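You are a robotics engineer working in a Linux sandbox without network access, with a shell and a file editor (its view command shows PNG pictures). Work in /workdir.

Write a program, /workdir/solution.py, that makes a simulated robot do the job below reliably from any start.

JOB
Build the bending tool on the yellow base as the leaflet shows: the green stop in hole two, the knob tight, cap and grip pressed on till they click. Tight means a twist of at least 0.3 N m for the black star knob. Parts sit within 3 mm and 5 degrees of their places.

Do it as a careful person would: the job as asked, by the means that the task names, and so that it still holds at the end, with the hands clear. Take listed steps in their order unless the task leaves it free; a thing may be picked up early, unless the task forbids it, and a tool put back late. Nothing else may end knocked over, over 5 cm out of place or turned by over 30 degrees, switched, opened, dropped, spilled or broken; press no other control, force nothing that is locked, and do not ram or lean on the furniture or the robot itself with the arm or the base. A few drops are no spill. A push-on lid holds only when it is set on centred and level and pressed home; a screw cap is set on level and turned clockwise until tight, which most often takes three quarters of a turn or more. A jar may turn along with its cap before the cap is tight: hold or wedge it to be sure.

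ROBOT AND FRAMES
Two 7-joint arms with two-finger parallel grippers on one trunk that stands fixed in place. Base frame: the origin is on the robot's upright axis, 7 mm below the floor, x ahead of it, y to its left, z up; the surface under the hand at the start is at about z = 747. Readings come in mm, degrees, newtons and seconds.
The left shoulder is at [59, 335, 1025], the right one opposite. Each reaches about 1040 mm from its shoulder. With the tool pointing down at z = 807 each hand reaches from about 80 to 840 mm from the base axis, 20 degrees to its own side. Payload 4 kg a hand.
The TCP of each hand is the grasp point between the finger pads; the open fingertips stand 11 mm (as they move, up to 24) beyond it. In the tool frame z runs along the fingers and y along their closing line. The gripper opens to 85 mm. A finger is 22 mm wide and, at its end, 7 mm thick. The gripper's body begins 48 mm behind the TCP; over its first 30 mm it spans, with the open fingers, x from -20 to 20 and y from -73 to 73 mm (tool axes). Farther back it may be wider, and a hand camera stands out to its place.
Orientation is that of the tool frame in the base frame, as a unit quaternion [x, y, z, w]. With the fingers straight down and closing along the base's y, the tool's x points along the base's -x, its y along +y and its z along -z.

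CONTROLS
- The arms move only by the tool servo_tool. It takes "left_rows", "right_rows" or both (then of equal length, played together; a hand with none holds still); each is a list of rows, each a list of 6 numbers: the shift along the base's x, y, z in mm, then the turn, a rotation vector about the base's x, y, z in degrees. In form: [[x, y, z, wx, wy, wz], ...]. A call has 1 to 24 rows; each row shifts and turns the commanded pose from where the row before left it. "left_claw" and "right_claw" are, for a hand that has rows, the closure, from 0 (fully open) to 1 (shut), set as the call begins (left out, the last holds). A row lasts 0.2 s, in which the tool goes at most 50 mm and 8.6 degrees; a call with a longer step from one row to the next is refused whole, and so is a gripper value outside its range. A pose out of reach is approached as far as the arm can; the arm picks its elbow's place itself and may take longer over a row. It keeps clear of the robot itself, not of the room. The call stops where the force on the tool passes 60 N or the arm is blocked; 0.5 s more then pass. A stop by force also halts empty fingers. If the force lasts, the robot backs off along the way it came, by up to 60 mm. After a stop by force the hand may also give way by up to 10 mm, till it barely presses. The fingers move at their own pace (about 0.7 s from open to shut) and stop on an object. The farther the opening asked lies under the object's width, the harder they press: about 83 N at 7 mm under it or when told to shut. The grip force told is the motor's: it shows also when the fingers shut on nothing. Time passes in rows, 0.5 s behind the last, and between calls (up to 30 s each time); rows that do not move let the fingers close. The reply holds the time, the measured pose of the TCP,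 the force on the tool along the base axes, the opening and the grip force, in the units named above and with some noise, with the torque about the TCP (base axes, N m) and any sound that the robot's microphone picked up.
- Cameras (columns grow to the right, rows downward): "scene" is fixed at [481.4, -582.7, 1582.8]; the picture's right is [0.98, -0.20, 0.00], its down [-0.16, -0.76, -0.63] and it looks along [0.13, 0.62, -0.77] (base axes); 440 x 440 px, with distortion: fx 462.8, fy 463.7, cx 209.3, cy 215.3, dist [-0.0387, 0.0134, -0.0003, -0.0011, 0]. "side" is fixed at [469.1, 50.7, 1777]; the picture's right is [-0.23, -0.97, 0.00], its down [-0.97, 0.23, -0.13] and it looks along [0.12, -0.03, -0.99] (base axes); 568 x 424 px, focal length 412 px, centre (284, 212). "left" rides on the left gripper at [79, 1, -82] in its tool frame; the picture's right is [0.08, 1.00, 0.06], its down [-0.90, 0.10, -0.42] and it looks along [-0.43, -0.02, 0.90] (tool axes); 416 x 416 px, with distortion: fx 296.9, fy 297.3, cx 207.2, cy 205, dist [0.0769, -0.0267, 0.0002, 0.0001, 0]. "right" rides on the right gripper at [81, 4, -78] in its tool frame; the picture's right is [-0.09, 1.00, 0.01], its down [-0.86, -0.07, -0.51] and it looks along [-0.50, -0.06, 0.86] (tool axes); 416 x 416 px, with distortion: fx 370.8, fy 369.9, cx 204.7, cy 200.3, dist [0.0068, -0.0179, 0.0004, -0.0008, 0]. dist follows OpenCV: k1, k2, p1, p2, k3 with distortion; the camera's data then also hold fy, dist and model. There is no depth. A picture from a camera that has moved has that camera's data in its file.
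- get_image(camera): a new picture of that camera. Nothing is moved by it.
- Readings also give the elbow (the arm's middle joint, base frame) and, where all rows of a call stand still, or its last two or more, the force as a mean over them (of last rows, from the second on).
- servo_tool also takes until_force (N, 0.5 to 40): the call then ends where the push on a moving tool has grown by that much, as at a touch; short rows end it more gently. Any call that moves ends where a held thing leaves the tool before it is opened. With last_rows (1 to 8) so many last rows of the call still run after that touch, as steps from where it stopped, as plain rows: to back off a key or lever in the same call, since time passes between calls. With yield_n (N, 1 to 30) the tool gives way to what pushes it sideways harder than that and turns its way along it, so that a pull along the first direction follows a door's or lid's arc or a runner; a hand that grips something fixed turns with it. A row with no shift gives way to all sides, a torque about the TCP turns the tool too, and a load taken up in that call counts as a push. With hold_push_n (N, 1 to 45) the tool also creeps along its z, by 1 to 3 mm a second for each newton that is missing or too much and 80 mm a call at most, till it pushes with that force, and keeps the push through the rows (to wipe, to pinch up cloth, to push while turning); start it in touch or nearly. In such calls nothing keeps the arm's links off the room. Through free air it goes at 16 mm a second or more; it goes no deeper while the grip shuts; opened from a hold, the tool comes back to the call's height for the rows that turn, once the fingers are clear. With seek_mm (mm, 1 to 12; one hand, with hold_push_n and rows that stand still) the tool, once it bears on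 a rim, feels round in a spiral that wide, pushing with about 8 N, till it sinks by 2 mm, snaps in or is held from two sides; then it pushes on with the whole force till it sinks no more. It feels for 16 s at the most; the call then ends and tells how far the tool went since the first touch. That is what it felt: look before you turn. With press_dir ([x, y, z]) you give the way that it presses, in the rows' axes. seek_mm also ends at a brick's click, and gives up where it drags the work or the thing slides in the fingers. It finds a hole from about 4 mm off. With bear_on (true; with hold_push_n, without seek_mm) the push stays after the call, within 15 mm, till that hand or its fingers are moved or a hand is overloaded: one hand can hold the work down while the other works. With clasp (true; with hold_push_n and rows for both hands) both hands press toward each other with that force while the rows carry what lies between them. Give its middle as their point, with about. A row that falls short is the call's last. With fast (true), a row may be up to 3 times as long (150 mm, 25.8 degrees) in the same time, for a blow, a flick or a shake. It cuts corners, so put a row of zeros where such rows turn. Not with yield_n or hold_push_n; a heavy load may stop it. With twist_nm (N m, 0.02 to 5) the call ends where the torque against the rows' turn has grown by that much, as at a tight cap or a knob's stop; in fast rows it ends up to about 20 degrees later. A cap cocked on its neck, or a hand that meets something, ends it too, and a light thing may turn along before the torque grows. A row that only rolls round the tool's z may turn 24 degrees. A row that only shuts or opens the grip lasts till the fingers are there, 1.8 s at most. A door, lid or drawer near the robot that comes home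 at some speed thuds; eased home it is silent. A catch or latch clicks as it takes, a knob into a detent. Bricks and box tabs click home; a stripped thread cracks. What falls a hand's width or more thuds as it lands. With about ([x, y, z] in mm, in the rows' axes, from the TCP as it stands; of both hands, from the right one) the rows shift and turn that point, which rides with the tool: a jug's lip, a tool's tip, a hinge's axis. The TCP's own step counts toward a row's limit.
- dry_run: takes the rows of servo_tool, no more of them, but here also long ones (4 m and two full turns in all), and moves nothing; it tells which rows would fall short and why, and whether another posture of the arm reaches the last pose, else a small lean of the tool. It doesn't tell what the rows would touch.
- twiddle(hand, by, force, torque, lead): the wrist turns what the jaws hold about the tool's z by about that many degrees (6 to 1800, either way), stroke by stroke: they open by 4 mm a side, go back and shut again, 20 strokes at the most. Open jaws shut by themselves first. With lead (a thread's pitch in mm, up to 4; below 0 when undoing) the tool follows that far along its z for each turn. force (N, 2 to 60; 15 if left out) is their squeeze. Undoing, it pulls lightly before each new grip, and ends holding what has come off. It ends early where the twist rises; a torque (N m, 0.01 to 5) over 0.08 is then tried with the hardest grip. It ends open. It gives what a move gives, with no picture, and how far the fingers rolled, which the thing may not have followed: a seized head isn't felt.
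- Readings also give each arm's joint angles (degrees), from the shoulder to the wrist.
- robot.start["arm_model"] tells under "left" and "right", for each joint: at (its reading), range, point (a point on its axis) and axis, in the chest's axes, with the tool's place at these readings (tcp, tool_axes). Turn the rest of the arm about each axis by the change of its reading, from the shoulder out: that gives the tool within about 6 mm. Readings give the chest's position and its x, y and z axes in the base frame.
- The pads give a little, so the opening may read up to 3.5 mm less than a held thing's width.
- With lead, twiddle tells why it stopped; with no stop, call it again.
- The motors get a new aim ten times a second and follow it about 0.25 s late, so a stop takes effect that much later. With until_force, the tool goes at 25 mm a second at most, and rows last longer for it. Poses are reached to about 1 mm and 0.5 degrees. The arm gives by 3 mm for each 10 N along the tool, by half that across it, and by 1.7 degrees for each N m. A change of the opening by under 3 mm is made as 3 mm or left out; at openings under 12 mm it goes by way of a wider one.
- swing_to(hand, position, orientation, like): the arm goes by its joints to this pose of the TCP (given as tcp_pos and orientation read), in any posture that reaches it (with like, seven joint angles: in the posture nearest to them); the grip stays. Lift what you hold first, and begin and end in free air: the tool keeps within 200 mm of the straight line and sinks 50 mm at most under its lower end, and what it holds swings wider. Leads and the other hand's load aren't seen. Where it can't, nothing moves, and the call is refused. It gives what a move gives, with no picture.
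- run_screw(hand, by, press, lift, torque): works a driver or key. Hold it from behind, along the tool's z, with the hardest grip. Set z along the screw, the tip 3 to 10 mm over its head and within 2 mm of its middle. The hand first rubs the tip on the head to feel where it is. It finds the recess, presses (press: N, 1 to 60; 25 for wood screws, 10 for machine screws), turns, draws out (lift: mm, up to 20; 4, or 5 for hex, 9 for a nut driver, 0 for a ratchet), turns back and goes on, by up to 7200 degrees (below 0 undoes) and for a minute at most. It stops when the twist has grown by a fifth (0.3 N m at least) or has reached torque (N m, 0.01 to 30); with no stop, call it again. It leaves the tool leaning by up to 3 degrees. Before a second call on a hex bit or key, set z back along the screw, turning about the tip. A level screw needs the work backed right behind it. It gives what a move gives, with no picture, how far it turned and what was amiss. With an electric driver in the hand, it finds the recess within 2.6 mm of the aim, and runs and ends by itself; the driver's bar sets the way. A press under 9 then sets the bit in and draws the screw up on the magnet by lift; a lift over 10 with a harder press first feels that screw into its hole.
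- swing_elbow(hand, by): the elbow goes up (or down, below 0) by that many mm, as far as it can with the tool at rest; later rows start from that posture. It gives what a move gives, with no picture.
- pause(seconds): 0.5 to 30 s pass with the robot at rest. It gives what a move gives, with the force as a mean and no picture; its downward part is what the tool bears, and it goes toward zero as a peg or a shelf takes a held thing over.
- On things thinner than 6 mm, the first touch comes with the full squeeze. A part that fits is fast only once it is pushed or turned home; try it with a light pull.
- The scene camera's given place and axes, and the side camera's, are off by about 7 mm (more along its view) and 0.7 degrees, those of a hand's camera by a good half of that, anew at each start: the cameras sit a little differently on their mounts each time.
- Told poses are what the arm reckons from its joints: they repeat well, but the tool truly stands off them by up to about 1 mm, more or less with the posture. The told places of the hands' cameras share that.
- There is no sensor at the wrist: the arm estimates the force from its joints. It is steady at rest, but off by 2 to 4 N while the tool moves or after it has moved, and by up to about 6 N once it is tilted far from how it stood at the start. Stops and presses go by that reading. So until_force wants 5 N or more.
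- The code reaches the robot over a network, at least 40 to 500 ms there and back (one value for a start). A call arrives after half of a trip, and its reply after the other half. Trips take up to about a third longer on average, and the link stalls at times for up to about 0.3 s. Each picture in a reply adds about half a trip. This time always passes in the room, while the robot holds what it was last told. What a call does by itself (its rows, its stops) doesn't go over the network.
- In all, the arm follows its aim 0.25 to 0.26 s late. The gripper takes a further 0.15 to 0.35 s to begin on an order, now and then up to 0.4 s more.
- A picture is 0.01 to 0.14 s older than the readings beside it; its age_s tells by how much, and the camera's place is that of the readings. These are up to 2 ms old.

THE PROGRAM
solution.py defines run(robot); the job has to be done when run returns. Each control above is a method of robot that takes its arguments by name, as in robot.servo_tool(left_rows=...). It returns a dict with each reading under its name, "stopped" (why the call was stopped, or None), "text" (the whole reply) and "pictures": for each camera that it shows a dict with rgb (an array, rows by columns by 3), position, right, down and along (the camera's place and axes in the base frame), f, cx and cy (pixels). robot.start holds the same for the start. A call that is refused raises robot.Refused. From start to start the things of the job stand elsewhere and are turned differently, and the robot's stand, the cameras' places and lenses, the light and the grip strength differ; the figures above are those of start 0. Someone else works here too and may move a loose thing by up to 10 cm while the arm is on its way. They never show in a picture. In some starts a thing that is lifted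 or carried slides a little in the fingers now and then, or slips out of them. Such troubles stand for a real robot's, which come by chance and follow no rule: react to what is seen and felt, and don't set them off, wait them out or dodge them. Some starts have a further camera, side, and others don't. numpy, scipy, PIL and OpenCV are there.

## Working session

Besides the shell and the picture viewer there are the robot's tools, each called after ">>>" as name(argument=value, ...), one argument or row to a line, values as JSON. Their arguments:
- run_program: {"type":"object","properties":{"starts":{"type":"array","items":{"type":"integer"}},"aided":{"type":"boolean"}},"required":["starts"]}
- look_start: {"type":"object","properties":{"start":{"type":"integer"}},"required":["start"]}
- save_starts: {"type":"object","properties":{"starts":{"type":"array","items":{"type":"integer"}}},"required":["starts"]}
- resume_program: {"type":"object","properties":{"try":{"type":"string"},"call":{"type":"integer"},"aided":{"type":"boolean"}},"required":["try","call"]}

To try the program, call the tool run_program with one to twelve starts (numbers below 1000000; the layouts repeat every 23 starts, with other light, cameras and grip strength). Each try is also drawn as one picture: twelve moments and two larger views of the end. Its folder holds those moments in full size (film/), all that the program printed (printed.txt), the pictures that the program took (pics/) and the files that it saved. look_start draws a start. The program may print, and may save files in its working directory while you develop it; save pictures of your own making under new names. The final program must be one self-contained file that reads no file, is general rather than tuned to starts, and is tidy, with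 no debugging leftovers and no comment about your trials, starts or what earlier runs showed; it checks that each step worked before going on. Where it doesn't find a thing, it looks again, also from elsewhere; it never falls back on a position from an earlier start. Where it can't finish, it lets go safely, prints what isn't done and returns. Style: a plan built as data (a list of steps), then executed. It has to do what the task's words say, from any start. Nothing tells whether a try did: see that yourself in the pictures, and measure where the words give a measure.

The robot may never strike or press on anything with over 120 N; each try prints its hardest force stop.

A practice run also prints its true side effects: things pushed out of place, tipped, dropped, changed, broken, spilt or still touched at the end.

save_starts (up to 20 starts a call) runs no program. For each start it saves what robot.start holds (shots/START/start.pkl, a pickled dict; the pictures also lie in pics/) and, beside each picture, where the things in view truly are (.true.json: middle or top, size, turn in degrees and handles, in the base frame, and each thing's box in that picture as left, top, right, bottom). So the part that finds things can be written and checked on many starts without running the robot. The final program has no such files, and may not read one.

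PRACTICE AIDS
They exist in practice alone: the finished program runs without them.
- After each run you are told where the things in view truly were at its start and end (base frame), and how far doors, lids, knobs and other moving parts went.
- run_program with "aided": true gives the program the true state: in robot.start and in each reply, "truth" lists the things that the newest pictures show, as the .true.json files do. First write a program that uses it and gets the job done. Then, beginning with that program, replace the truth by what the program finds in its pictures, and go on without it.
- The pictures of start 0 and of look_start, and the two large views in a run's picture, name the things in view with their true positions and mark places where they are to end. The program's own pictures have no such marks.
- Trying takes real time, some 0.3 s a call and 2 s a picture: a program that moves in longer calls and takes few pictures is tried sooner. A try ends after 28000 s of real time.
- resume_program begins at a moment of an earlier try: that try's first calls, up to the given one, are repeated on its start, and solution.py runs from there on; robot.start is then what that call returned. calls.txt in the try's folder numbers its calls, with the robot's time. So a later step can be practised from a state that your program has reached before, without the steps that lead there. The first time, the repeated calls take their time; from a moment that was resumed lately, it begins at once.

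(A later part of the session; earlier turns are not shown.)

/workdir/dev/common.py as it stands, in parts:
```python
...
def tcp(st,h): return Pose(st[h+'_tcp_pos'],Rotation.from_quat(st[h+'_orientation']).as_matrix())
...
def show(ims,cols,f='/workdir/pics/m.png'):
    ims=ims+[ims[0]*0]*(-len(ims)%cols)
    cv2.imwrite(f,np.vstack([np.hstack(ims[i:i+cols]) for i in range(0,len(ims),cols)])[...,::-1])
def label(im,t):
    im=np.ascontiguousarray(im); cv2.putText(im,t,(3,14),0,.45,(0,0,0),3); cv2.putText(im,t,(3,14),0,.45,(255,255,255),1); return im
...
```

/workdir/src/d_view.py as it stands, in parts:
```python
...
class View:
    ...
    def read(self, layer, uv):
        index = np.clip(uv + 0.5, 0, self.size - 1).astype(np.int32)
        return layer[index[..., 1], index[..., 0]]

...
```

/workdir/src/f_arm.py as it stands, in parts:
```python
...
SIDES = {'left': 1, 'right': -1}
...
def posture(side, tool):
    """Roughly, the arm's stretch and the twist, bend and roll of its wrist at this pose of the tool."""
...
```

>>> run_program(
  starts=[3,4,5,6,7,8,9,10,11,12,13,14],
  aided=true,
)

```text
start 3: the program ran to its end; ended at 75 s after 59 calls; force stops 0; side effects: none; picture: runs/017_start3/film.png
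truly, at the start (base frame, mm): bar stop middle [556.0, 263.0, 767.0], turned -123.0 degrees; thrust ring middle [786.0, 395.0, 744.0], turned 13.0 degrees; bending lever middle [567.0, -94.0, 758.0], turned 159.0 degrees; forming die middle [679.0, 30.0, 744.0], turned -95.0 degrees; thick washer middle [602.0, 387.0, 743.0], turned 84.0 degrees; roller pin middle [424.0, 379.0, 756.0], turned 6.0 degrees; steel roller middle [415.0, 269.0, 741.0], turned 100.0 degrees; black star knob middle [496.0, 30.0, 744.0], turned 123.0 degrees; pin cap middle [414.0, -165.0, 738.0], turned 125.0 degrees; lever grip middle [603.0, -6.0, 745.0], turned 118.0 degrees; pin holder middle [694.0, 391.0, 740.0], turned -88.0 degrees; plain baluster middle [597.0, -317.0, 822.0], turned -72.0 degrees; twisted baluster middle [652.0, -299.0, 822.0], turned -72.0 degrees; plain baluster middle [708.0, -282.0, 822.0], turned -72.0 degrees
truly, at the end (base frame, mm): bar stop middle [556.0, 263.0, 767.0], turned -123.0 degrees; thrust ring middle [786.0, 395.0, 744.0], turned 13.0 degrees; bending lever middle [567.0, -94.0, 758.0], turned 159.0 degrees; forming die middle [679.0, 30.0, 744.0], turned -95.0 degrees; thick washer middle [602.0, 387.0, 743.0], turned 84.0 degrees; roller pin middle [424.0, 379.0, 756.0], turned 6.0 degrees; steel roller middle [415.0, 269.0, 741.0], turned 100.0 degrees; black star knob middle [496.0, 30.0, 744.0], turned 123.0 degrees; pin cap middle [414.0, -165.0, 738.0], turned 125.0 degrees; lever grip middle [603.0, -6.0, 745.0], turned 118.0 degrees; lever rest middle [730.0, 154.0, 740.0], turned -86.0 degrees; pin holder middle [694.0, 391.0, 740.0], turned -88.0 degrees; head rail middle [510.0, -515.0, 749.0], turned -130.0 degrees; rail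 rest middle [510.0, -515.0, 738.0], turned -130.0 degrees; plain baluster middle [597.0, -317.0, 822.0], turned -72.0 degrees; bending tool leaflet middle [923.0, 104.0, 864.0], turned -89.0 degrees
519] None ['left hand out of reach, approached as far as the arm can: row 1 (row 1: joint 6, 7 at its end (1 is at the shoulder); short by 18.0 mm and 7.0 degrees)']
short left [ 387.10410667  303.7        1028.67682519] None ['left hand out of reach, approached as far as the arm can: row 1 (row 1: joint 6, 7 at its end (1 is at the shoulder); short by 12.0 mm and 7.0 degrees)']
short left [ 387.10410667  123.7        1028.67682519] None ['left hand out of reach, approached as far as the arm can: row 1 (row 1: joint 6, 7 at its end (1 is at the shoulder); short by 27.0 mm and 7.0 degrees)']
short left [ 577.10410667  123.7        1028.67682519] None ['left hand out of reach, approached as far as the arm can: row 1 (row 1: joint 6, 7 at its end (1 is at the shoulder); short by 30.0 mm and 7.0 degrees)']
short left [ 767.10410667  123.7        1028.67682519] None ['left hand out of reach, approached as far as the arm can: row 1 (row 1: joint 6, 7 at its end (1 is at the shoulder); short by 40.0 mm and 7.0 degrees)']
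short left [ 330.  520. 1060.] None ['left hand out of reach, approached as far as the arm can: row 1 (row 1: joint 6, 7 at its end (1 is at the shoulder); short by 7.0 mm and 7.0 degrees)']
base [620. 125. 760.] 0.06264535416696296
short left [563.59284766 114.53495454 991.54895371] None ['left hand out of reach, approached as far as the arm can: row 1 (row 1: joint 6, 7 at its end (1 is at the shoulder); short by 33.0 mm and 8.0 degrees)']
short left [594.69239701  96.9451111  936.81840469] None ['left hand out of reach, approached as far as the arm can: row 1 (row 1: joint 6, 7 at its end (1 is at the shoulder); short by 32.0 mm and 3.0 degrees)']
short left [637.18412778 158.64903138 936.81840469] None ['left hand out of reach, approached as far as the arm can: row 1 (row 1: joint 6, 7 at its end (1 is at the shoulder); short by 17.0 mm and 8.0 degrees)']
short left [ 330.  520. 1060.] None ['left hand out of reach, approached as far as the arm can: row 6 (row 6: joint 6, 7 at its end (1 is at the shoulder); short by 8.0 mm and 4.0 degrees)']
short right [524.52777051 119.01069912 973.74082419] None ['right hand out of reach, approached as far as the arm can: row 13 (row 13: the arm would meet the other arm; short by 27.0 mm and 2.0 degrees)']
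short right [566.34396722 123.38458677 927.73523801] None ['right hand out of reach, approached as far as the arm can: row 4 (row 4: the arm would meet the other arm; short by 3.0 mm and 8.0 degrees)']

start 4: the program ran to its end; ended at 126 s after 62 calls; force stops 0; side effects: none; picture: runs/017_start4/film.png
truly, at the start (base frame, mm): bar stop middle [695.0, 55.0, 772.0], turned -77.0 degrees; thrust ring middle [697.0, 426.0, 746.0], turned 64.0 degrees; bending lever middle [803.0, 174.0, 772.0], turned -80.0 degrees; forming die middle [532.0, -113.0, 751.0], turned 87.0 degrees; thick washer middle [541.0, 383.0, 750.0], turned 109.0 degrees; roller pin middle [596.0, 501.0, 762.0], turned 180.0 degrees; steel roller middle [496.0, 120.0, 749.0], turned 4.0 degrees; black star knob middle [510.0, 286.0, 751.0], turned -35.0 degrees; pin cap middle [645.0, -146.0, 746.0], turned 131.0 degrees; lever grip middle [556.0, 80.0, 752.0], turned 109.0 degrees; pin holder middle [624.0, 390.0, 747.0], turned -85.0 degrees; plain baluster middle [621.0, -289.0, 830.0], turned -73.0 degrees; twisted baluster middle [676.0, -271.0, 830.0], turned -73.0 degrees; plain baluster middle [732.0, -254.0, 830.0], turned -73.0 degrees; bar stand middle [676.0, -271.0, 754.0], turned -73.0 degrees
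truly, at the end (base frame, mm): bar stop middle [695.0, 55.0, 772.0], turned -77.0 degrees; thrust ring middle [697.0, 426.0, 746.0], turned 64.0 degrees; bending lever middle [803.0, 174.0, 772.0], turned -80.0 degrees; forming die middle [532.0, -113.0, 751.0], turned 87.0 degrees; thick washer middle [541.0, 383.0, 750.0], turned 109.0 degrees; roller pin middle [596.0, 501.0, 762.0], turned 180.0 degrees; steel roller middle [496.0, 120.0, 749.0], turned 4.0 degrees; black star knob middle [510.0, 286.0, 751.0], turned -35.0 degrees; pin cap middle [645.0, -146.0, 746.0], turned 131.0 degrees; lever grip middle [556.0, 80.0, 752.0], turned 109.0 degrees; plain baluster middle [621.0, -289.0, 830.0], turned -73.0 degrees
base [625. 185. 760.] 0.45564509421122834

start 5: the program ran to its end; ended at 134 s after 60 calls; force stops 0; side effects: none; picture: runs/017_start5/film.png
truly, at the start (base frame, mm): bar stop middle [696.0, 325.0, 775.0], turned 94.0 degrees; thrust ring middle [625.0, 279.0, 752.0], turned -127.0 degrees; bending lever middle [831.0, -26.0, 776.0], turned -81.0 degrees; forming die middle [646.0, -104.0, 752.0], turned 116.0 degrees; thick washer middle [445.0, 248.0, 751.0], turned 110.0 degrees; roller pin middle [492.0, 19.0, 764.0], turned -28.0 degrees; steel roller middle [720.0, 173.0, 750.0], turned -117.0 degrees; black star knob middle [736.0, -91.0, 752.0], turned -80.0 degrees; pin cap middle [688.0, -212.0, 747.0], turned -148.0 degrees; lever grip middle [465.0, -149.0, 753.0], turned 63.0 degrees; pin holder middle [535.0, 264.0, 748.0], turned -80.0 degrees; plain baluster middle [719.0, -365.0, 830.0], turned -101.0 degrees
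truly, at the end (base frame, mm): bar stop middle [696.0, 325.0, 775.0], turned 94.0 degrees; thrust ring middle [625.0, 279.0, 752.0], turned -127.0 degrees; bending lever middle [831.0, -26.0, 776.0], turned -81.0 degrees; forming die middle [646.0, -104.0, 752.0], turned 116.0 degrees; thick washer middle [445.0, 248.0, 751.0], turned 110.0 degrees; roller pin middle [492.0, 19.0, 764.0], turned -28.0 degrees; steel roller middle [720.0, 173.0, 750.0], turned -117.0 degrees; black star knob middle [736.0, -91.0, 752.0], turned -80.0 degrees; pin cap middle [688.0, -212.0, 747.0], turned -148.0 degrees; lever grip middle [465.0, -149.0, 753.0], turned 63.0 degrees
base [645.  45. 760.] 0.6183320287685721

start 6: the program ran to its end; ended at 123 s after 60 calls; force stops 0; side effects: none; picture: runs/017_start6/film.png
truly, at the start (base frame, mm): bar stop middle [590.0, -99.0, 772.0], turned -142.0 degrees; thrust ring middle [679.0, 322.0, 746.0], turned -75.0 degrees; bending lever middle [787.0, -15.0, 771.0], turned -86.0 degrees; forming die middle [511.0, 70.0, 751.0], turned 150.0 degrees; thick washer middle [558.0, 202.0, 750.0], turned 134.0 degrees; roller pin middle [621.0, 233.0, 765.0], turned 29.0 degrees; steel roller middle [645.0, -291.0, 749.0], turned -66.0 degrees; black star knob middle [674.0, -129.0, 751.0], turned -162.0 degrees; pin cap middle [799.0, 330.0, 746.0], turned 80.0 degrees; lever grip middle [411.0, -36.0, 752.0], turned 47.0 degrees; plain baluster middle [661.0, -397.0, 831.0], turned -62.0 degrees; pin holder middle [607.0, 269.0, 748.0], turned -36.0 degrees; twisted baluster middle [712.0, -370.0, 831.0], turned -62.0 degrees
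truly, at the end (base frame, mm): bar stop middle [590.0, -99.0, 772.0], turned -142.0 degrees; thrust ring middle [679.0, 322.0, 746.0], turned -75.0 degrees; bending lever middle [787.0, -15.0, 771.0], turned -86.0 degrees; forming die middle [511.0, 70.0, 751.0], turned 150.0 degrees; thick washer middle [558.0, 202.0, 750.0], turned 134.0 degrees; roller pin middle [621.0, 233.0, 765.0], turned 29.0 degrees; steel roller middle [645.0, -291.0, 749.0], turned -66.0 degrees; black star knob middle [674.0, -129.0, 751.0], turned -162.0 degrees; pin cap middle [799.0, 330.0, 746.0], turned 80.0 degrees; lever grip middle [411.0, -36.0, 752.0], turned 47.0 degrees; plain baluster middle [661.0, -397.0, 831.0], turned -62.0 degrees
base [615.  50. 760.] 0.13062800313997777

start 7: the program ran to its end; ended at 112 s after 60 calls; force stops 0; side effects: none; picture: runs/017_start7/film.png
truly, at the start (base frame, mm): bar stop middle [487.0, 86.0, 779.0], turned -52.0 degrees; thrust ring middle [764.0, 149.0, 756.0], turned 72.0 degrees; bending lever middle [816.0, -120.0, 780.0], turned -93.0 degrees; forming die middle [508.0, -353.0, 756.0], turned -6.0 degrees; thick washer middle [604.0, 236.0, 755.0], turned 57.0 degrees; roller pin middle [532.0, -82.0, 768.0], turned 31.0 degrees; steel roller middle [514.0, -155.0, 754.0], turned 160.0 degrees; black star knob middle [757.0, -241.0, 756.0], turned 10.0 degrees; pin cap middle [625.0, -223.0, 751.0], turned 70.0 degrees; lever grip middle [810.0, 56.0, 757.0], turned -129.0 degrees; twisted baluster middle [623.0, -515.0, 835.0], turned -53.0 degrees; plain baluster middle [670.0, -481.0, 835.0], turned -53.0 degrees; plain baluster middle [577.0, -550.0, 835.0], turned -53.0 degrees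; bar stand middle [623.0, -515.0, 759.0], turned -53.0 degrees
truly, at the end (base frame, mm): bar stop middle [487.0, 86.0, 779.0], turned -52.0 degrees; thrust ring middle [764.0, 149.0, 756.0], turned 72.0 degrees; bending lever middle [816.0, -120.0, 780.0], turned -93.0 degrees; forming die middle [508.0, -353.0, 756.0], turned -6.0 degrees; thick washer middle [604.0, 236.0, 755.0], turned 57.0 degrees; roller pin middle [532.0, -82.0, 768.0], turned 31.0 degrees; steel roller middle [514.0, -155.0, 754.0], turned 160.0 degrees; black star knob middle [757.0, -241.0, 756.0], turned 10.0 degrees; pin cap middle [625.0, -223.0, 751.0], turned 70.0 degrees; lever grip middle [810.0, 56.0, 757.0], turned -129.0 degrees; plain baluster middle [577.0, -550.0, 835.0], turned -53.0 degrees; twisted baluster middle [623.0, -515.0, 835.0], turned -53.0 degrees; plain baluster middle [670.0, -481.0, 835.0], turned -53.0 degrees; bar stand middle [623.0, -515.0, 759.0], turned -53.0 degrees
base [650. -60. 760.] 0.32636012031174355

start 8: the program ran to its end; ended at 125 s after 59 calls; force stops 0; side effects: none; picture: runs/017_start8/film.png
truly, at the start (base frame, mm): bar stop middle [499.0, 19.0, 775.0], turned 80.0 degrees; thrust ring middle [785.0, 79.0, 754.0], turned -29.0 degrees; bending lever middle [768.0, -162.0, 776.0], turned -102.0 degrees; forming die middle [755.0, 183.0, 754.0], turned -55.0 degrees; thick washer middle [623.0, 74.0, 753.0], turned 89.0 degrees; roller pin middle [853.0, 182.0, 765.0], turned -150.0 degrees; steel roller middle [529.0, 227.0, 752.0], turned 174.0 degrees; black star knob middle [709.0, -408.0, 754.0], turned 86.0 degrees; pin cap middle [547.0, -238.0, 750.0], turned -157.0 degrees; lever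 grip middle [669.0, -268.0, 755.0], turned 45.0 degrees; pin holder middle [704.0, 77.0, 751.0], turned -88.0 degrees; plain baluster middle [590.0, -478.0, 834.0], turned -103.0 degrees
truly, at the end (base frame, mm): bar stop middle [499.0, 19.0, 775.0], turned 80.0 degrees; thrust ring middle [785.0, 79.0, 754.0], turned -29.0 degrees; bending lever middle [768.0, -162.0, 776.0], turned -102.0 degrees; forming die middle [755.0, 183.0, 754.0], turned -55.0 degrees; thick washer middle [623.0, 74.0, 753.0], turned 89.0 degrees; roller pin middle [853.0, 182.0, 765.0], turned -150.0 degrees; steel roller middle [529.0, 227.0, 752.0], turned 174.0 degrees; black star knob middle [709.0, -408.0, 754.0], turned 86.0 degrees; pin cap middle [547.0, -238.0, 750.0], turned -157.0 degrees; lever grip middle [669.0, -268.0, 755.0], turned 45.0 degrees; plain baluster middle [590.0, -478.0, 834.0], turned -103.0 degrees; twisted baluster middle [646.0, -491.0, 834.0], turned -103.0 degrees; bar stand middle [646.0, -491.0, 758.0], turned -103.0 degrees; plain baluster middle [703.0, -504.0, 834.0], turned -103.0 degrees
base [665. -80. 760.] 0.05610586340507982

start 9: the program ran to its end; ended at 109 s after 60 calls; force stops 0; side effects: none; picture: runs/017_start9/film.png
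truly, at the start (base frame, mm): bar stop middle [569.0, 536.0, 779.0], turned -60.0 degrees; thrust ring middle [671.0, 456.0, 757.0], turned -82.0 degrees; bending lever middle [576.0, 35.0, 770.0], turned -64.0 degrees; forming die middle [554.0, 322.0, 757.0], turned -55.0 degrees; thick washer middle [497.0, 450.0, 756.0], turned 80.0 degrees; roller pin middle [481.0, 311.0, 768.0], turned -178.0 degrees; steel roller middle [550.0, -113.0, 755.0], turned 179.0 degrees; black star knob middle [437.0, 216.0, 757.0], turned -138.0 degrees; pin cap middle [383.0, 6.0, 752.0], turned 81.0 degrees; lever grip middle [455.0, -107.0, 758.0], turned 48.0 degrees; plain baluster middle [599.0, -227.0, 836.0], turned -111.0 degrees; twisted baluster middle [653.0, -248.0, 836.0], turned -111.0 degrees; pin holder middle [584.0, 453.0, 754.0], turned -88.0 degrees; bar stand middle [653.0, -248.0, 760.0], turned -111.0 degrees
truly, at the end (base frame, mm): bar stop middle [569.0, 536.0, 779.0], turned -60.0 degrees; thrust ring middle [671.0, 456.0, 757.0], turned -82.0 degrees; bending lever middle [576.0, 35.0, 770.0], turned -64.0 degrees; forming die middle [554.0, 322.0, 757.0], turned -55.0 degrees; thick washer middle [497.0, 450.0, 756.0], turned 80.0 degrees; roller pin middle [481.0, 311.0, 768.0], turned -178.0 degrees; steel roller middle [550.0, -113.0, 755.0], turned 179.0 degrees; black star knob middle [437.0, 216.0, 757.0], turned -138.0 degrees; pin cap middle [383.0, 6.0, 752.0], turned 81.0 degrees; lever grip middle [455.0, -107.0, 758.0], turned 48.0 degrees; head rail middle [579.0, -515.0, 763.0], turned -57.0 degrees; rail rest middle [579.0, -515.0, 752.0], turned -57.0 degrees; pin holder middle [584.0, 453.0, 754.0], turned -88.0 degrees
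base [600. 215. 760.] 0.16079538294873766

start 10: the program ran to its end; ended at 112 s after 60 calls; force stops 0; side effects: none; picture: runs/017_start10/film.png
truly, at the start (base frame, mm): bar stop middle [626.0, 174.0, 776.0], turned -34.0 degrees; thrust ring middle [758.0, 308.0, 751.0], turned 137.0 degrees; bending lever middle [649.0, -122.0, 769.0], turned 14.0 degrees; forming die middle [676.0, 200.0, 756.0], turned 78.0 degrees; thick washer middle [600.0, 281.0, 755.0], turned -107.0 degrees; roller pin middle [694.0, 367.0, 767.0], turned 148.0 degrees; steel roller middle [481.0, -9.0, 754.0], turned 172.0 degrees; black star knob middle [498.0, 82.0, 756.0], turned 180.0 degrees; pin cap middle [756.0, -272.0, 751.0], turned -129.0 degrees; lever grip middle [630.0, -287.0, 757.0], turned 112.0 degrees; pin holder middle [683.0, 281.0, 753.0], turned -90.0 degrees
truly, at the end (base frame, mm): bar stop middle [626.0, 174.0, 776.0], turned -34.0 degrees; thrust ring middle [758.0, 308.0, 751.0], turned 137.0 degrees; bending lever middle [649.0, -122.0, 769.0], turned 14.0 degrees; forming die middle [676.0, 200.0, 756.0], turned 78.0 degrees; thick washer middle [600.0, 281.0, 755.0], turned -107.0 degrees; roller pin middle [694.0, 367.0, 767.0], turned 148.0 degrees; steel roller middle [481.0, -9.0, 754.0], turned 172.0 degrees; black star knob middle [498.0, 82.0, 756.0], turned 180.0 degrees; pin cap middle [756.0, -272.0, 751.0], turned -129.0 degrees; lever grip middle [630.0, -287.0, 757.0], turned 112.0 degrees
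base [665.  70. 760.] 0.5347273585127359

start 11: the program ran to its end; ended at 112 s after 62 calls; force stops 0; side effects: none; picture: runs/017_start11/film.png
truly, at the start (base frame, mm): bar stop middle [579.0, 316.0, 765.0], turned 110.0 degrees; thrust ring middle [691.0, 203.0, 742.0], turned -29.0 degrees; bending lever middle [760.0, 27.0, 766.0], turned -93.0 degrees; forming die middle [535.0, -157.0, 742.0], turned -174.0 degrees; thick washer middle [511.0, 201.0, 741.0], turned 113.0 degrees; roller pin middle [569.0, 98.0, 754.0], turned 129.0 degrees; steel roller middle [674.0, -185.0, 740.0], turned -50.0 degrees; black star knob middle [510.0, 72.0, 743.0], turned -67.0 degrees; pin cap middle [589.0, -347.0, 737.0], turned -89.0 degrees; lever grip middle [734.0, -225.0, 744.0], turned 99.0 degrees; pin holder middle [601.0, 202.0, 739.0], turned -89.0 degrees; plain baluster middle [706.0, -475.0, 821.0], turned -58.0 degrees; twisted baluster middle [755.0, -445.0, 821.0], turned -58.0 degrees; plain baluster middle [805.0, -414.0, 821.0], turned -58.0 degrees; bar stand middle [755.0, -445.0, 745.0], turned -58.0 degrees
truly, at the end (base frame, mm): bar stop middle [579.0, 316.0, 765.0], turned 110.0 degrees; thrust ring middle [691.0, 203.0, 742.0], turned -29.0 degrees; bending lever middle [760.0, 27.0, 766.0], turned -93.0 degrees; forming die middle [535.0, -157.0, 742.0], turned -174.0 degrees; thick washer middle [511.0, 201.0, 741.0], turned 113.0 degrees; roller pin middle [569.0, 98.0, 754.0], turned 129.0 degrees; steel roller middle [674.0, -185.0, 740.0], turned -50.0 degrees; black star knob middle [510.0, 72.0, 743.0], turned -67.0 degrees; pin cap middle [589.0, -347.0, 737.0], turned -89.0 degrees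; lever grip middle [734.0, -225.0, 744.0], turned 99.0 degrees
base [610.  10. 760.] 0.2855922720649148

start 12: the program ran to its end; ended at 119 s after 60 calls; force stops 0; side effects: none; picture: runs/017_start12/film.png
truly, at the start (base frame, mm): bar stop middle [541.0, 217.0, 771.0], turned -41.0 degrees; thrust ring middle [763.0, 115.0, 750.0], turned -88.0 degrees; bending lever middle [704.0, -250.0, 765.0], turned -104.0 degrees; forming die middle [539.0, -128.0, 750.0], turned 115.0 degrees; thick washer middle [598.0, 109.0, 749.0], turned -70.0 degrees; roller pin middle [726.0, 9.0, 761.0], turned 21.0 degrees; steel roller middle [507.0, 110.0, 748.0], turned -77.0 degrees; black star knob middle [613.0, -223.0, 750.0], turned -81.0 degrees; pin cap middle [564.0, -231.0, 745.0], turned -144.0 degrees; lever grip middle [892.0, 152.0, 751.0], turned 143.0 degrees; plain baluster middle [530.0, -529.0, 830.0], turned -75.0 degrees; twisted baluster middle [586.0, -514.0, 830.0], turned -75.0 degrees; plain baluster middle [642.0, -499.0, 830.0], turned -75.0 degrees; bar stand middle [586.0, -514.0, 754.0], turned -75.0 degrees; lever rest middle [745.0, -288.0, 747.0], turned -100.0 degrees; pin holder middle [680.0, 112.0, 747.0], turned -88.0 degrees
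truly, at the end (base frame, mm): bar stop middle [541.0, 217.0, 771.0], turned -41.0 degrees; thrust ring middle [763.0, 115.0, 750.0], turned -88.0 degrees; bending lever middle [704.0, -250.0, 765.0], turned -104.0 degrees; forming die middle [539.0, -128.0, 750.0], turned 115.0 degrees; thick washer middle [598.0, 109.0, 749.0], turned -70.0 degrees; roller pin middle [726.0, 9.0, 761.0], turned 21.0 degrees; steel roller middle [507.0, 110.0, 748.0], turned -77.0 degrees; black star knob middle [613.0, -223.0, 750.0], turned -81.0 degrees; pin cap middle [564.0, -231.0, 745.0], turned -144.0 degrees; lever grip middle [892.0, 152.0, 751.0], turned 143.0 degrees; plain baluster middle [530.0, -529.0, 830.0], turned -75.0 degrees; twisted baluster middle [586.0, -514.0, 830.0], turned -75.0 degrees; head rail middle [428.0, -739.0, 757.0], turned -66.0 degrees; plain baluster middle [642.0, -499.0, 830.0], turned -75.0 degrees; rail rest middle [428.0, -739.0, 746.0], turned -67.0 degrees; bar stand middle [586.0, -514.0, 754.0], turned -75.0 degrees
base [650. -75. 760.] 0.2153477538460839

start 13: the program ran to its end; ended at 112 s after 62 calls; force stops 0; side effects: none; picture: runs/017_start13/film.png
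truly, at the start (base frame, mm): bar stop middle [436.0, 211.0, 781.0], turned -106.0 degrees; thrust ring middle [740.0, 67.0, 760.0], turned -136.0 degrees; bending lever middle [788.0, -118.0, 782.0], turned -98.0 degrees; forming die middle [513.0, -23.0, 760.0], turned -142.0 degrees; thick washer middle [623.0, 189.0, 759.0], turned 53.0 degrees; roller pin middle [714.0, 330.0, 771.0], turned 115.0 degrees; steel roller middle [403.0, -75.0, 758.0], turned 44.0 degrees; black star knob middle [813.0, 104.0, 760.0], turned -80.0 degrees; pin cap middle [573.0, -205.0, 756.0], turned 56.0 degrees; lever grip middle [636.0, -233.0, 761.0], turned 103.0 degrees; plain baluster middle [500.0, -381.0, 840.0], turned -101.0 degrees; twisted baluster middle [557.0, -393.0, 840.0], turned -101.0 degrees; plain baluster middle [614.0, -404.0, 840.0], turned -101.0 degrees; pin holder middle [682.0, 128.0, 757.0], turned -136.0 degrees
truly, at the end (base frame, mm): thrust ring middle [740.0, 67.0, 760.0], turned -136.0 degrees; bending lever middle [788.0, -118.0, 782.0], turned -98.0 degrees; forming die middle [513.0, -23.0, 760.0], turned -142.0 degrees; thick washer middle [623.0, 189.0, 759.0], turned 53.0 degrees; roller pin middle [714.0, 330.0, 771.0], turned 115.0 degrees; steel roller middle [403.0, -75.0, 758.0], turned 44.0 degrees; black star knob middle [813.0, 104.0, 760.0], turned -80.0 degrees; pin cap middle [573.0, -205.0, 756.0], turned 56.0 degrees; lever grip middle [636.0, -233.0, 761.0], turned 103.0 degrees; head rail middle [426.0, -733.0, 767.0], turned -101.0 degrees; plain baluster middle [614.0, -404.0, 840.0], turned -101.0 degrees; rail rest middle [426.0, -733.0, 756.0], turned -101.0 degrees; bar stand middle [557.0, -393.0, 764.0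], turned -101.0 degrees
base [635. -15. 760.] 0.3351818450194945

start 14: the program ran to its end; ended at 116 s after 60 calls; force stops 0; side effects: none; picture: runs/017_start14/film.png
truly, at the start (base frame, mm): bar stop middle [471.0, 226.0, 767.0], turned 102.0 degrees; thrust ring middle [762.0, 174.0, 744.0], turned -95.0 degrees; bending lever middle [757.0, -77.0, 768.0], turned -96.0 degrees; forming die middle [465.0, 9.0, 744.0], turned 159.0 degrees; thick washer middle [578.0, 163.0, 743.0], turned -87.0 degrees; roller pin middle [727.0, 98.0, 756.0], turned -129.0 degrees; steel roller middle [471.0, -162.0, 742.0], turned 28.0 degrees; black star knob middle [647.0, 289.0, 744.0], turned -179.0 degrees; pin cap middle [415.0, -255.0, 739.0], turned -22.0 degrees; lever grip middle [667.0, -182.0, 745.0], turned -76.0 degrees; plain baluster middle [580.0, -399.0, 823.0], turned -104.0 degrees; twisted baluster middle [636.0, -413.0, 823.0], turned -104.0 degrees; pin holder middle [670.0, 168.0, 741.0], turned -87.0 degrees; plain baluster middle [693.0, -427.0, 823.0], turned -104.0 degrees; bar stand middle [636.0, -413.0, 747.0], turned -104.0 degrees
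truly, at the end (base frame, mm): bar stop middle [471.0, 226.0, 767.0], turned 102.0 degrees; thrust ring middle [762.0, 174.0, 744.0], turned -95.0 degrees; bending lever middle [757.0, -77.0, 768.0], turned -96.0 degrees; forming die middle [465.0, 9.0, 744.0], turned 159.0 degrees; thick washer middle [578.0, 163.0, 743.0], turned -87.0 degrees; roller pin middle [727.0, 98.0, 756.0], turned -129.0 degrees; steel roller middle [471.0, -162.0, 742.0], turned 28.0 degrees; black star knob middle [647.0, 289.0, 744.0], turned -179.0 degrees; pin cap middle [415.0, -255.0, 739.0], turned -22.0 degrees; lever grip middle [667.0, -182.0, 745.0], turned -76.0 degrees; plain baluster middle [580.0, -399.0, 823.0], turned -104.0 degrees; twisted baluster middle [636.0, -413.0, 823.0], turned -104.0 degrees; head rail middle [502.0, -729.0, 750.0], turned -136.0 degrees; rail rest middle [502.0, -728.0, 739.0], turned -136.0 degrees; plain baluster middle [693.0, -427.0, 823.0], turned -104.0 degrees
base [620. -30. 760.] 0.23252265377545964
```

```bash
cd /workdir && head -c 600 runs/017_start3/printed.txt; cat > /tmp/a.py <<'EOF'
exec(open('/workdir/dev/common.py').read())
np.set_printoptions(precision=0)
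for s in list(range(0,23,1))+[35,100,1000]:
    st=pickle.load(open(f'shots/{s}/start.pkl','rb'))
    print(s,*[f"{st[h+'_tcp_pos']} j5-7 {np.array(st[h+'_joint angles'][4:])} model {posture(h,tcp(st,h))[3]*-SIDES[h]:.0f}" for h in SIDES])
ims=[]
for s in range(3,15):
    D=pickle.load(open(f'runs/017_start{s}/survey.pkl','rb'))['shots']
    ims+=[label(cv2.resize(D[k]['pic']['rgb'],(300,300)),str(s)) for k in (18,22)]
show(ims,6)
EOF
python /tmp/a.py
```

```text
short left [ 387.10410667  483.7        1028.67682519] None ['left hand out of reach, approached as far as the arm can: row 13 (row 13: joint 6, 7 at its end (1 is at the shoulder); short by 1.0 mm and 4.0 degrees)']
short left [ 577.10410667  483.7        1028.67682519] None ['left hand out of reach, approached as far as the arm can: row 1 (row 1: joint 6, 7 at its end (1 is at the shoulder); short by 13.0 mm and 7.0 degrees)']
short left [ 767.10410667  483.7        1028.67682519] None ['left hand out of reach, approached as far as the arm can: row 1 (row 1: joint 6, 7 at its end (1 is at th0 [491.0, 232.2, 1043.0] j5-7 [ 11.  78. 157.] model 155 [425.5, -174.7, 1108.9] j5-7 [ 13.  88. 144.] model 145
1 [420.7, 185.7, 1096.1] j5-7 [ 10.  85. 148.] model 146 [498.9, -216.3, 1059.8] j5-7 [ 21.  84. 147.] model 154
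2 [498.8, 216.1, 1057.9] j5-7 [ 17.  82. 151.] model 154 [528.4, -124.9, 1023.7] j5-7 [ 19.  82. 142.] model 146
3 [462.3, 422.8, 1012.5] j5-7 [  -9.   71. -158.] model 179 [451.9, -85.5, 1106.8] j5-7 [  8.  90. 142.] model 138
4 [473.9, 265.5, 1042.0] j5-7 [ 14.  77. 158.] model 158 [454.8, -72.0, 1087.3] j5-7 [  8.  87. 140.] model 136
5 [411.8, 205.0, 1102.3] j5-7 [  6.  85. 154.] model 148 [437.2, -142.6, 1073.8] j5-7 [ 13.  82. 142.] model 142
6 [402.9, 221.7, 1108.6] j5-7 [ 32.  95. 126.] model 150 [413.7, -199.8, 1085.7] j5-7 [ 17.  84. 142.] model 147
7 [432.2, 156.8, 1123.4] j5-7 [ 10.  91. 145.] model 144 [465.1, -281.7, 1040.5] j5-7 [ 31.  83. 142.] model 160
8 [439.3, 136.8, 1096.9] j5-7 [  8.  86. 145.] model 142 [427.1, -169.8, 1101.6] j5-7 [ 21.  89. 136.] model 145
9 [394.5, 374.2, 1108.4] j5-7 [ 32.  96. 149.] model 174 [374.7, -37.0, 1028.0] j5-7 [  2.  74. 135.] model 124
10 [499.3, 214.5, 1051.7] j5-7 [ 28.  85. 141.] model 154 [435.9, -143.5, 1126.1] j5-7 [ 10.  91. 145.] model 143
11 [486.0, 243.6, 1022.4] j5-7 [ 17.  75. 153.] model 155 [484.7, -244.9, 1026.5] j5-7 [ 30.  81. 141.] model 156
12 [428.7, 165.4, 1083.4] j5-7 [ 10.  83. 146.] model 144 [476.3, -261.9, 1030.9] j5-7 [ 30.  81. 142.] model 158
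13 [439.3, 135.0, 1111.6] j5-7 [  8.  89. 146.] model 142 [432.7, -155.6, 1130.7] j5-7 [  8.  92. 147.] model 144
14 [489.4, 237.2, 1036.1] j5-7 [ 19.  78. 151.] model 155 [483.3, -248.6, 1057.1] j5-7 [ 19.  82. 151.] model 157
15 [550.2, 388.0, 1017.1] j5-7 [ -27.   82. -150.] model 175 [449.7, -97.5, 1101.7] j5-7 [  9.  88. 142.] model 139
16 [511.2, 184.7, 1031.9] j5-7 [ 19.  80. 146.] model 150 [439.4, -135.8, 1046.1] j5-7 [ 14.  78. 140.] model 140
17 [472.3, 268.5, 1033.2] j5-7 [ 25.  79. 147.] model 158 [498.6, -215.4, 1058.6] j5-7 [ 21.  84. 147.] model 154
18 [418.3, 192.4, 1110.7] j5-7 [  9.  87. 150.] model 147 [415.8, -196.2, 1099.9] j5-7 [ 13.  86. 146.] model 147
19 [438.5, 138.8, 1107.5] j5-7 [ 11.  88. 143.] model 142 [475.9, -262.1, 1031.5] j5-7 [ 30.  81. 142.] model 158
20 [517.1, 166.2, 1030.8] j5-7 [ 16.  80. 148.] model 149 [488.6, -237.7, 1071.5] j5-7 [ 27.  87. 144.] model 156
21 [421.7, 181.7, 1104.1] j5-7 [ 23.  90. 134.] model 146 [431.9, -158.6, 1082.7] j5-7 [  9.  83. 147.] model 143
22 [328.0, 552.5, 1084.8] j5-7 [  -1.   81. -139.] model -154 [493.3, -228.9, 1054.7] j5-7 [ 26.  84. 143.] model 155
35 [483.7, 248.7, 1055.2] j5-7 [ 39.  91. 133.] model 157 [441.4, -128.4, 1047.2] j5-7 [ 13.  78. 140.] model 140
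100 [442.3, 125.5, 1087.3] j5-7 [ 10.  85. 142.] model 141 [503.1, -207.7, 1034.4] j5-7 [ 24.  81. 144.] model 153
1000 [488.3, 239.5, 1035.6] j5-7 [ 19.  78. 151.] model 155 [430.5, -160.7, 1091.1] j5-7 [ 11.  85. 145.] model 144
```

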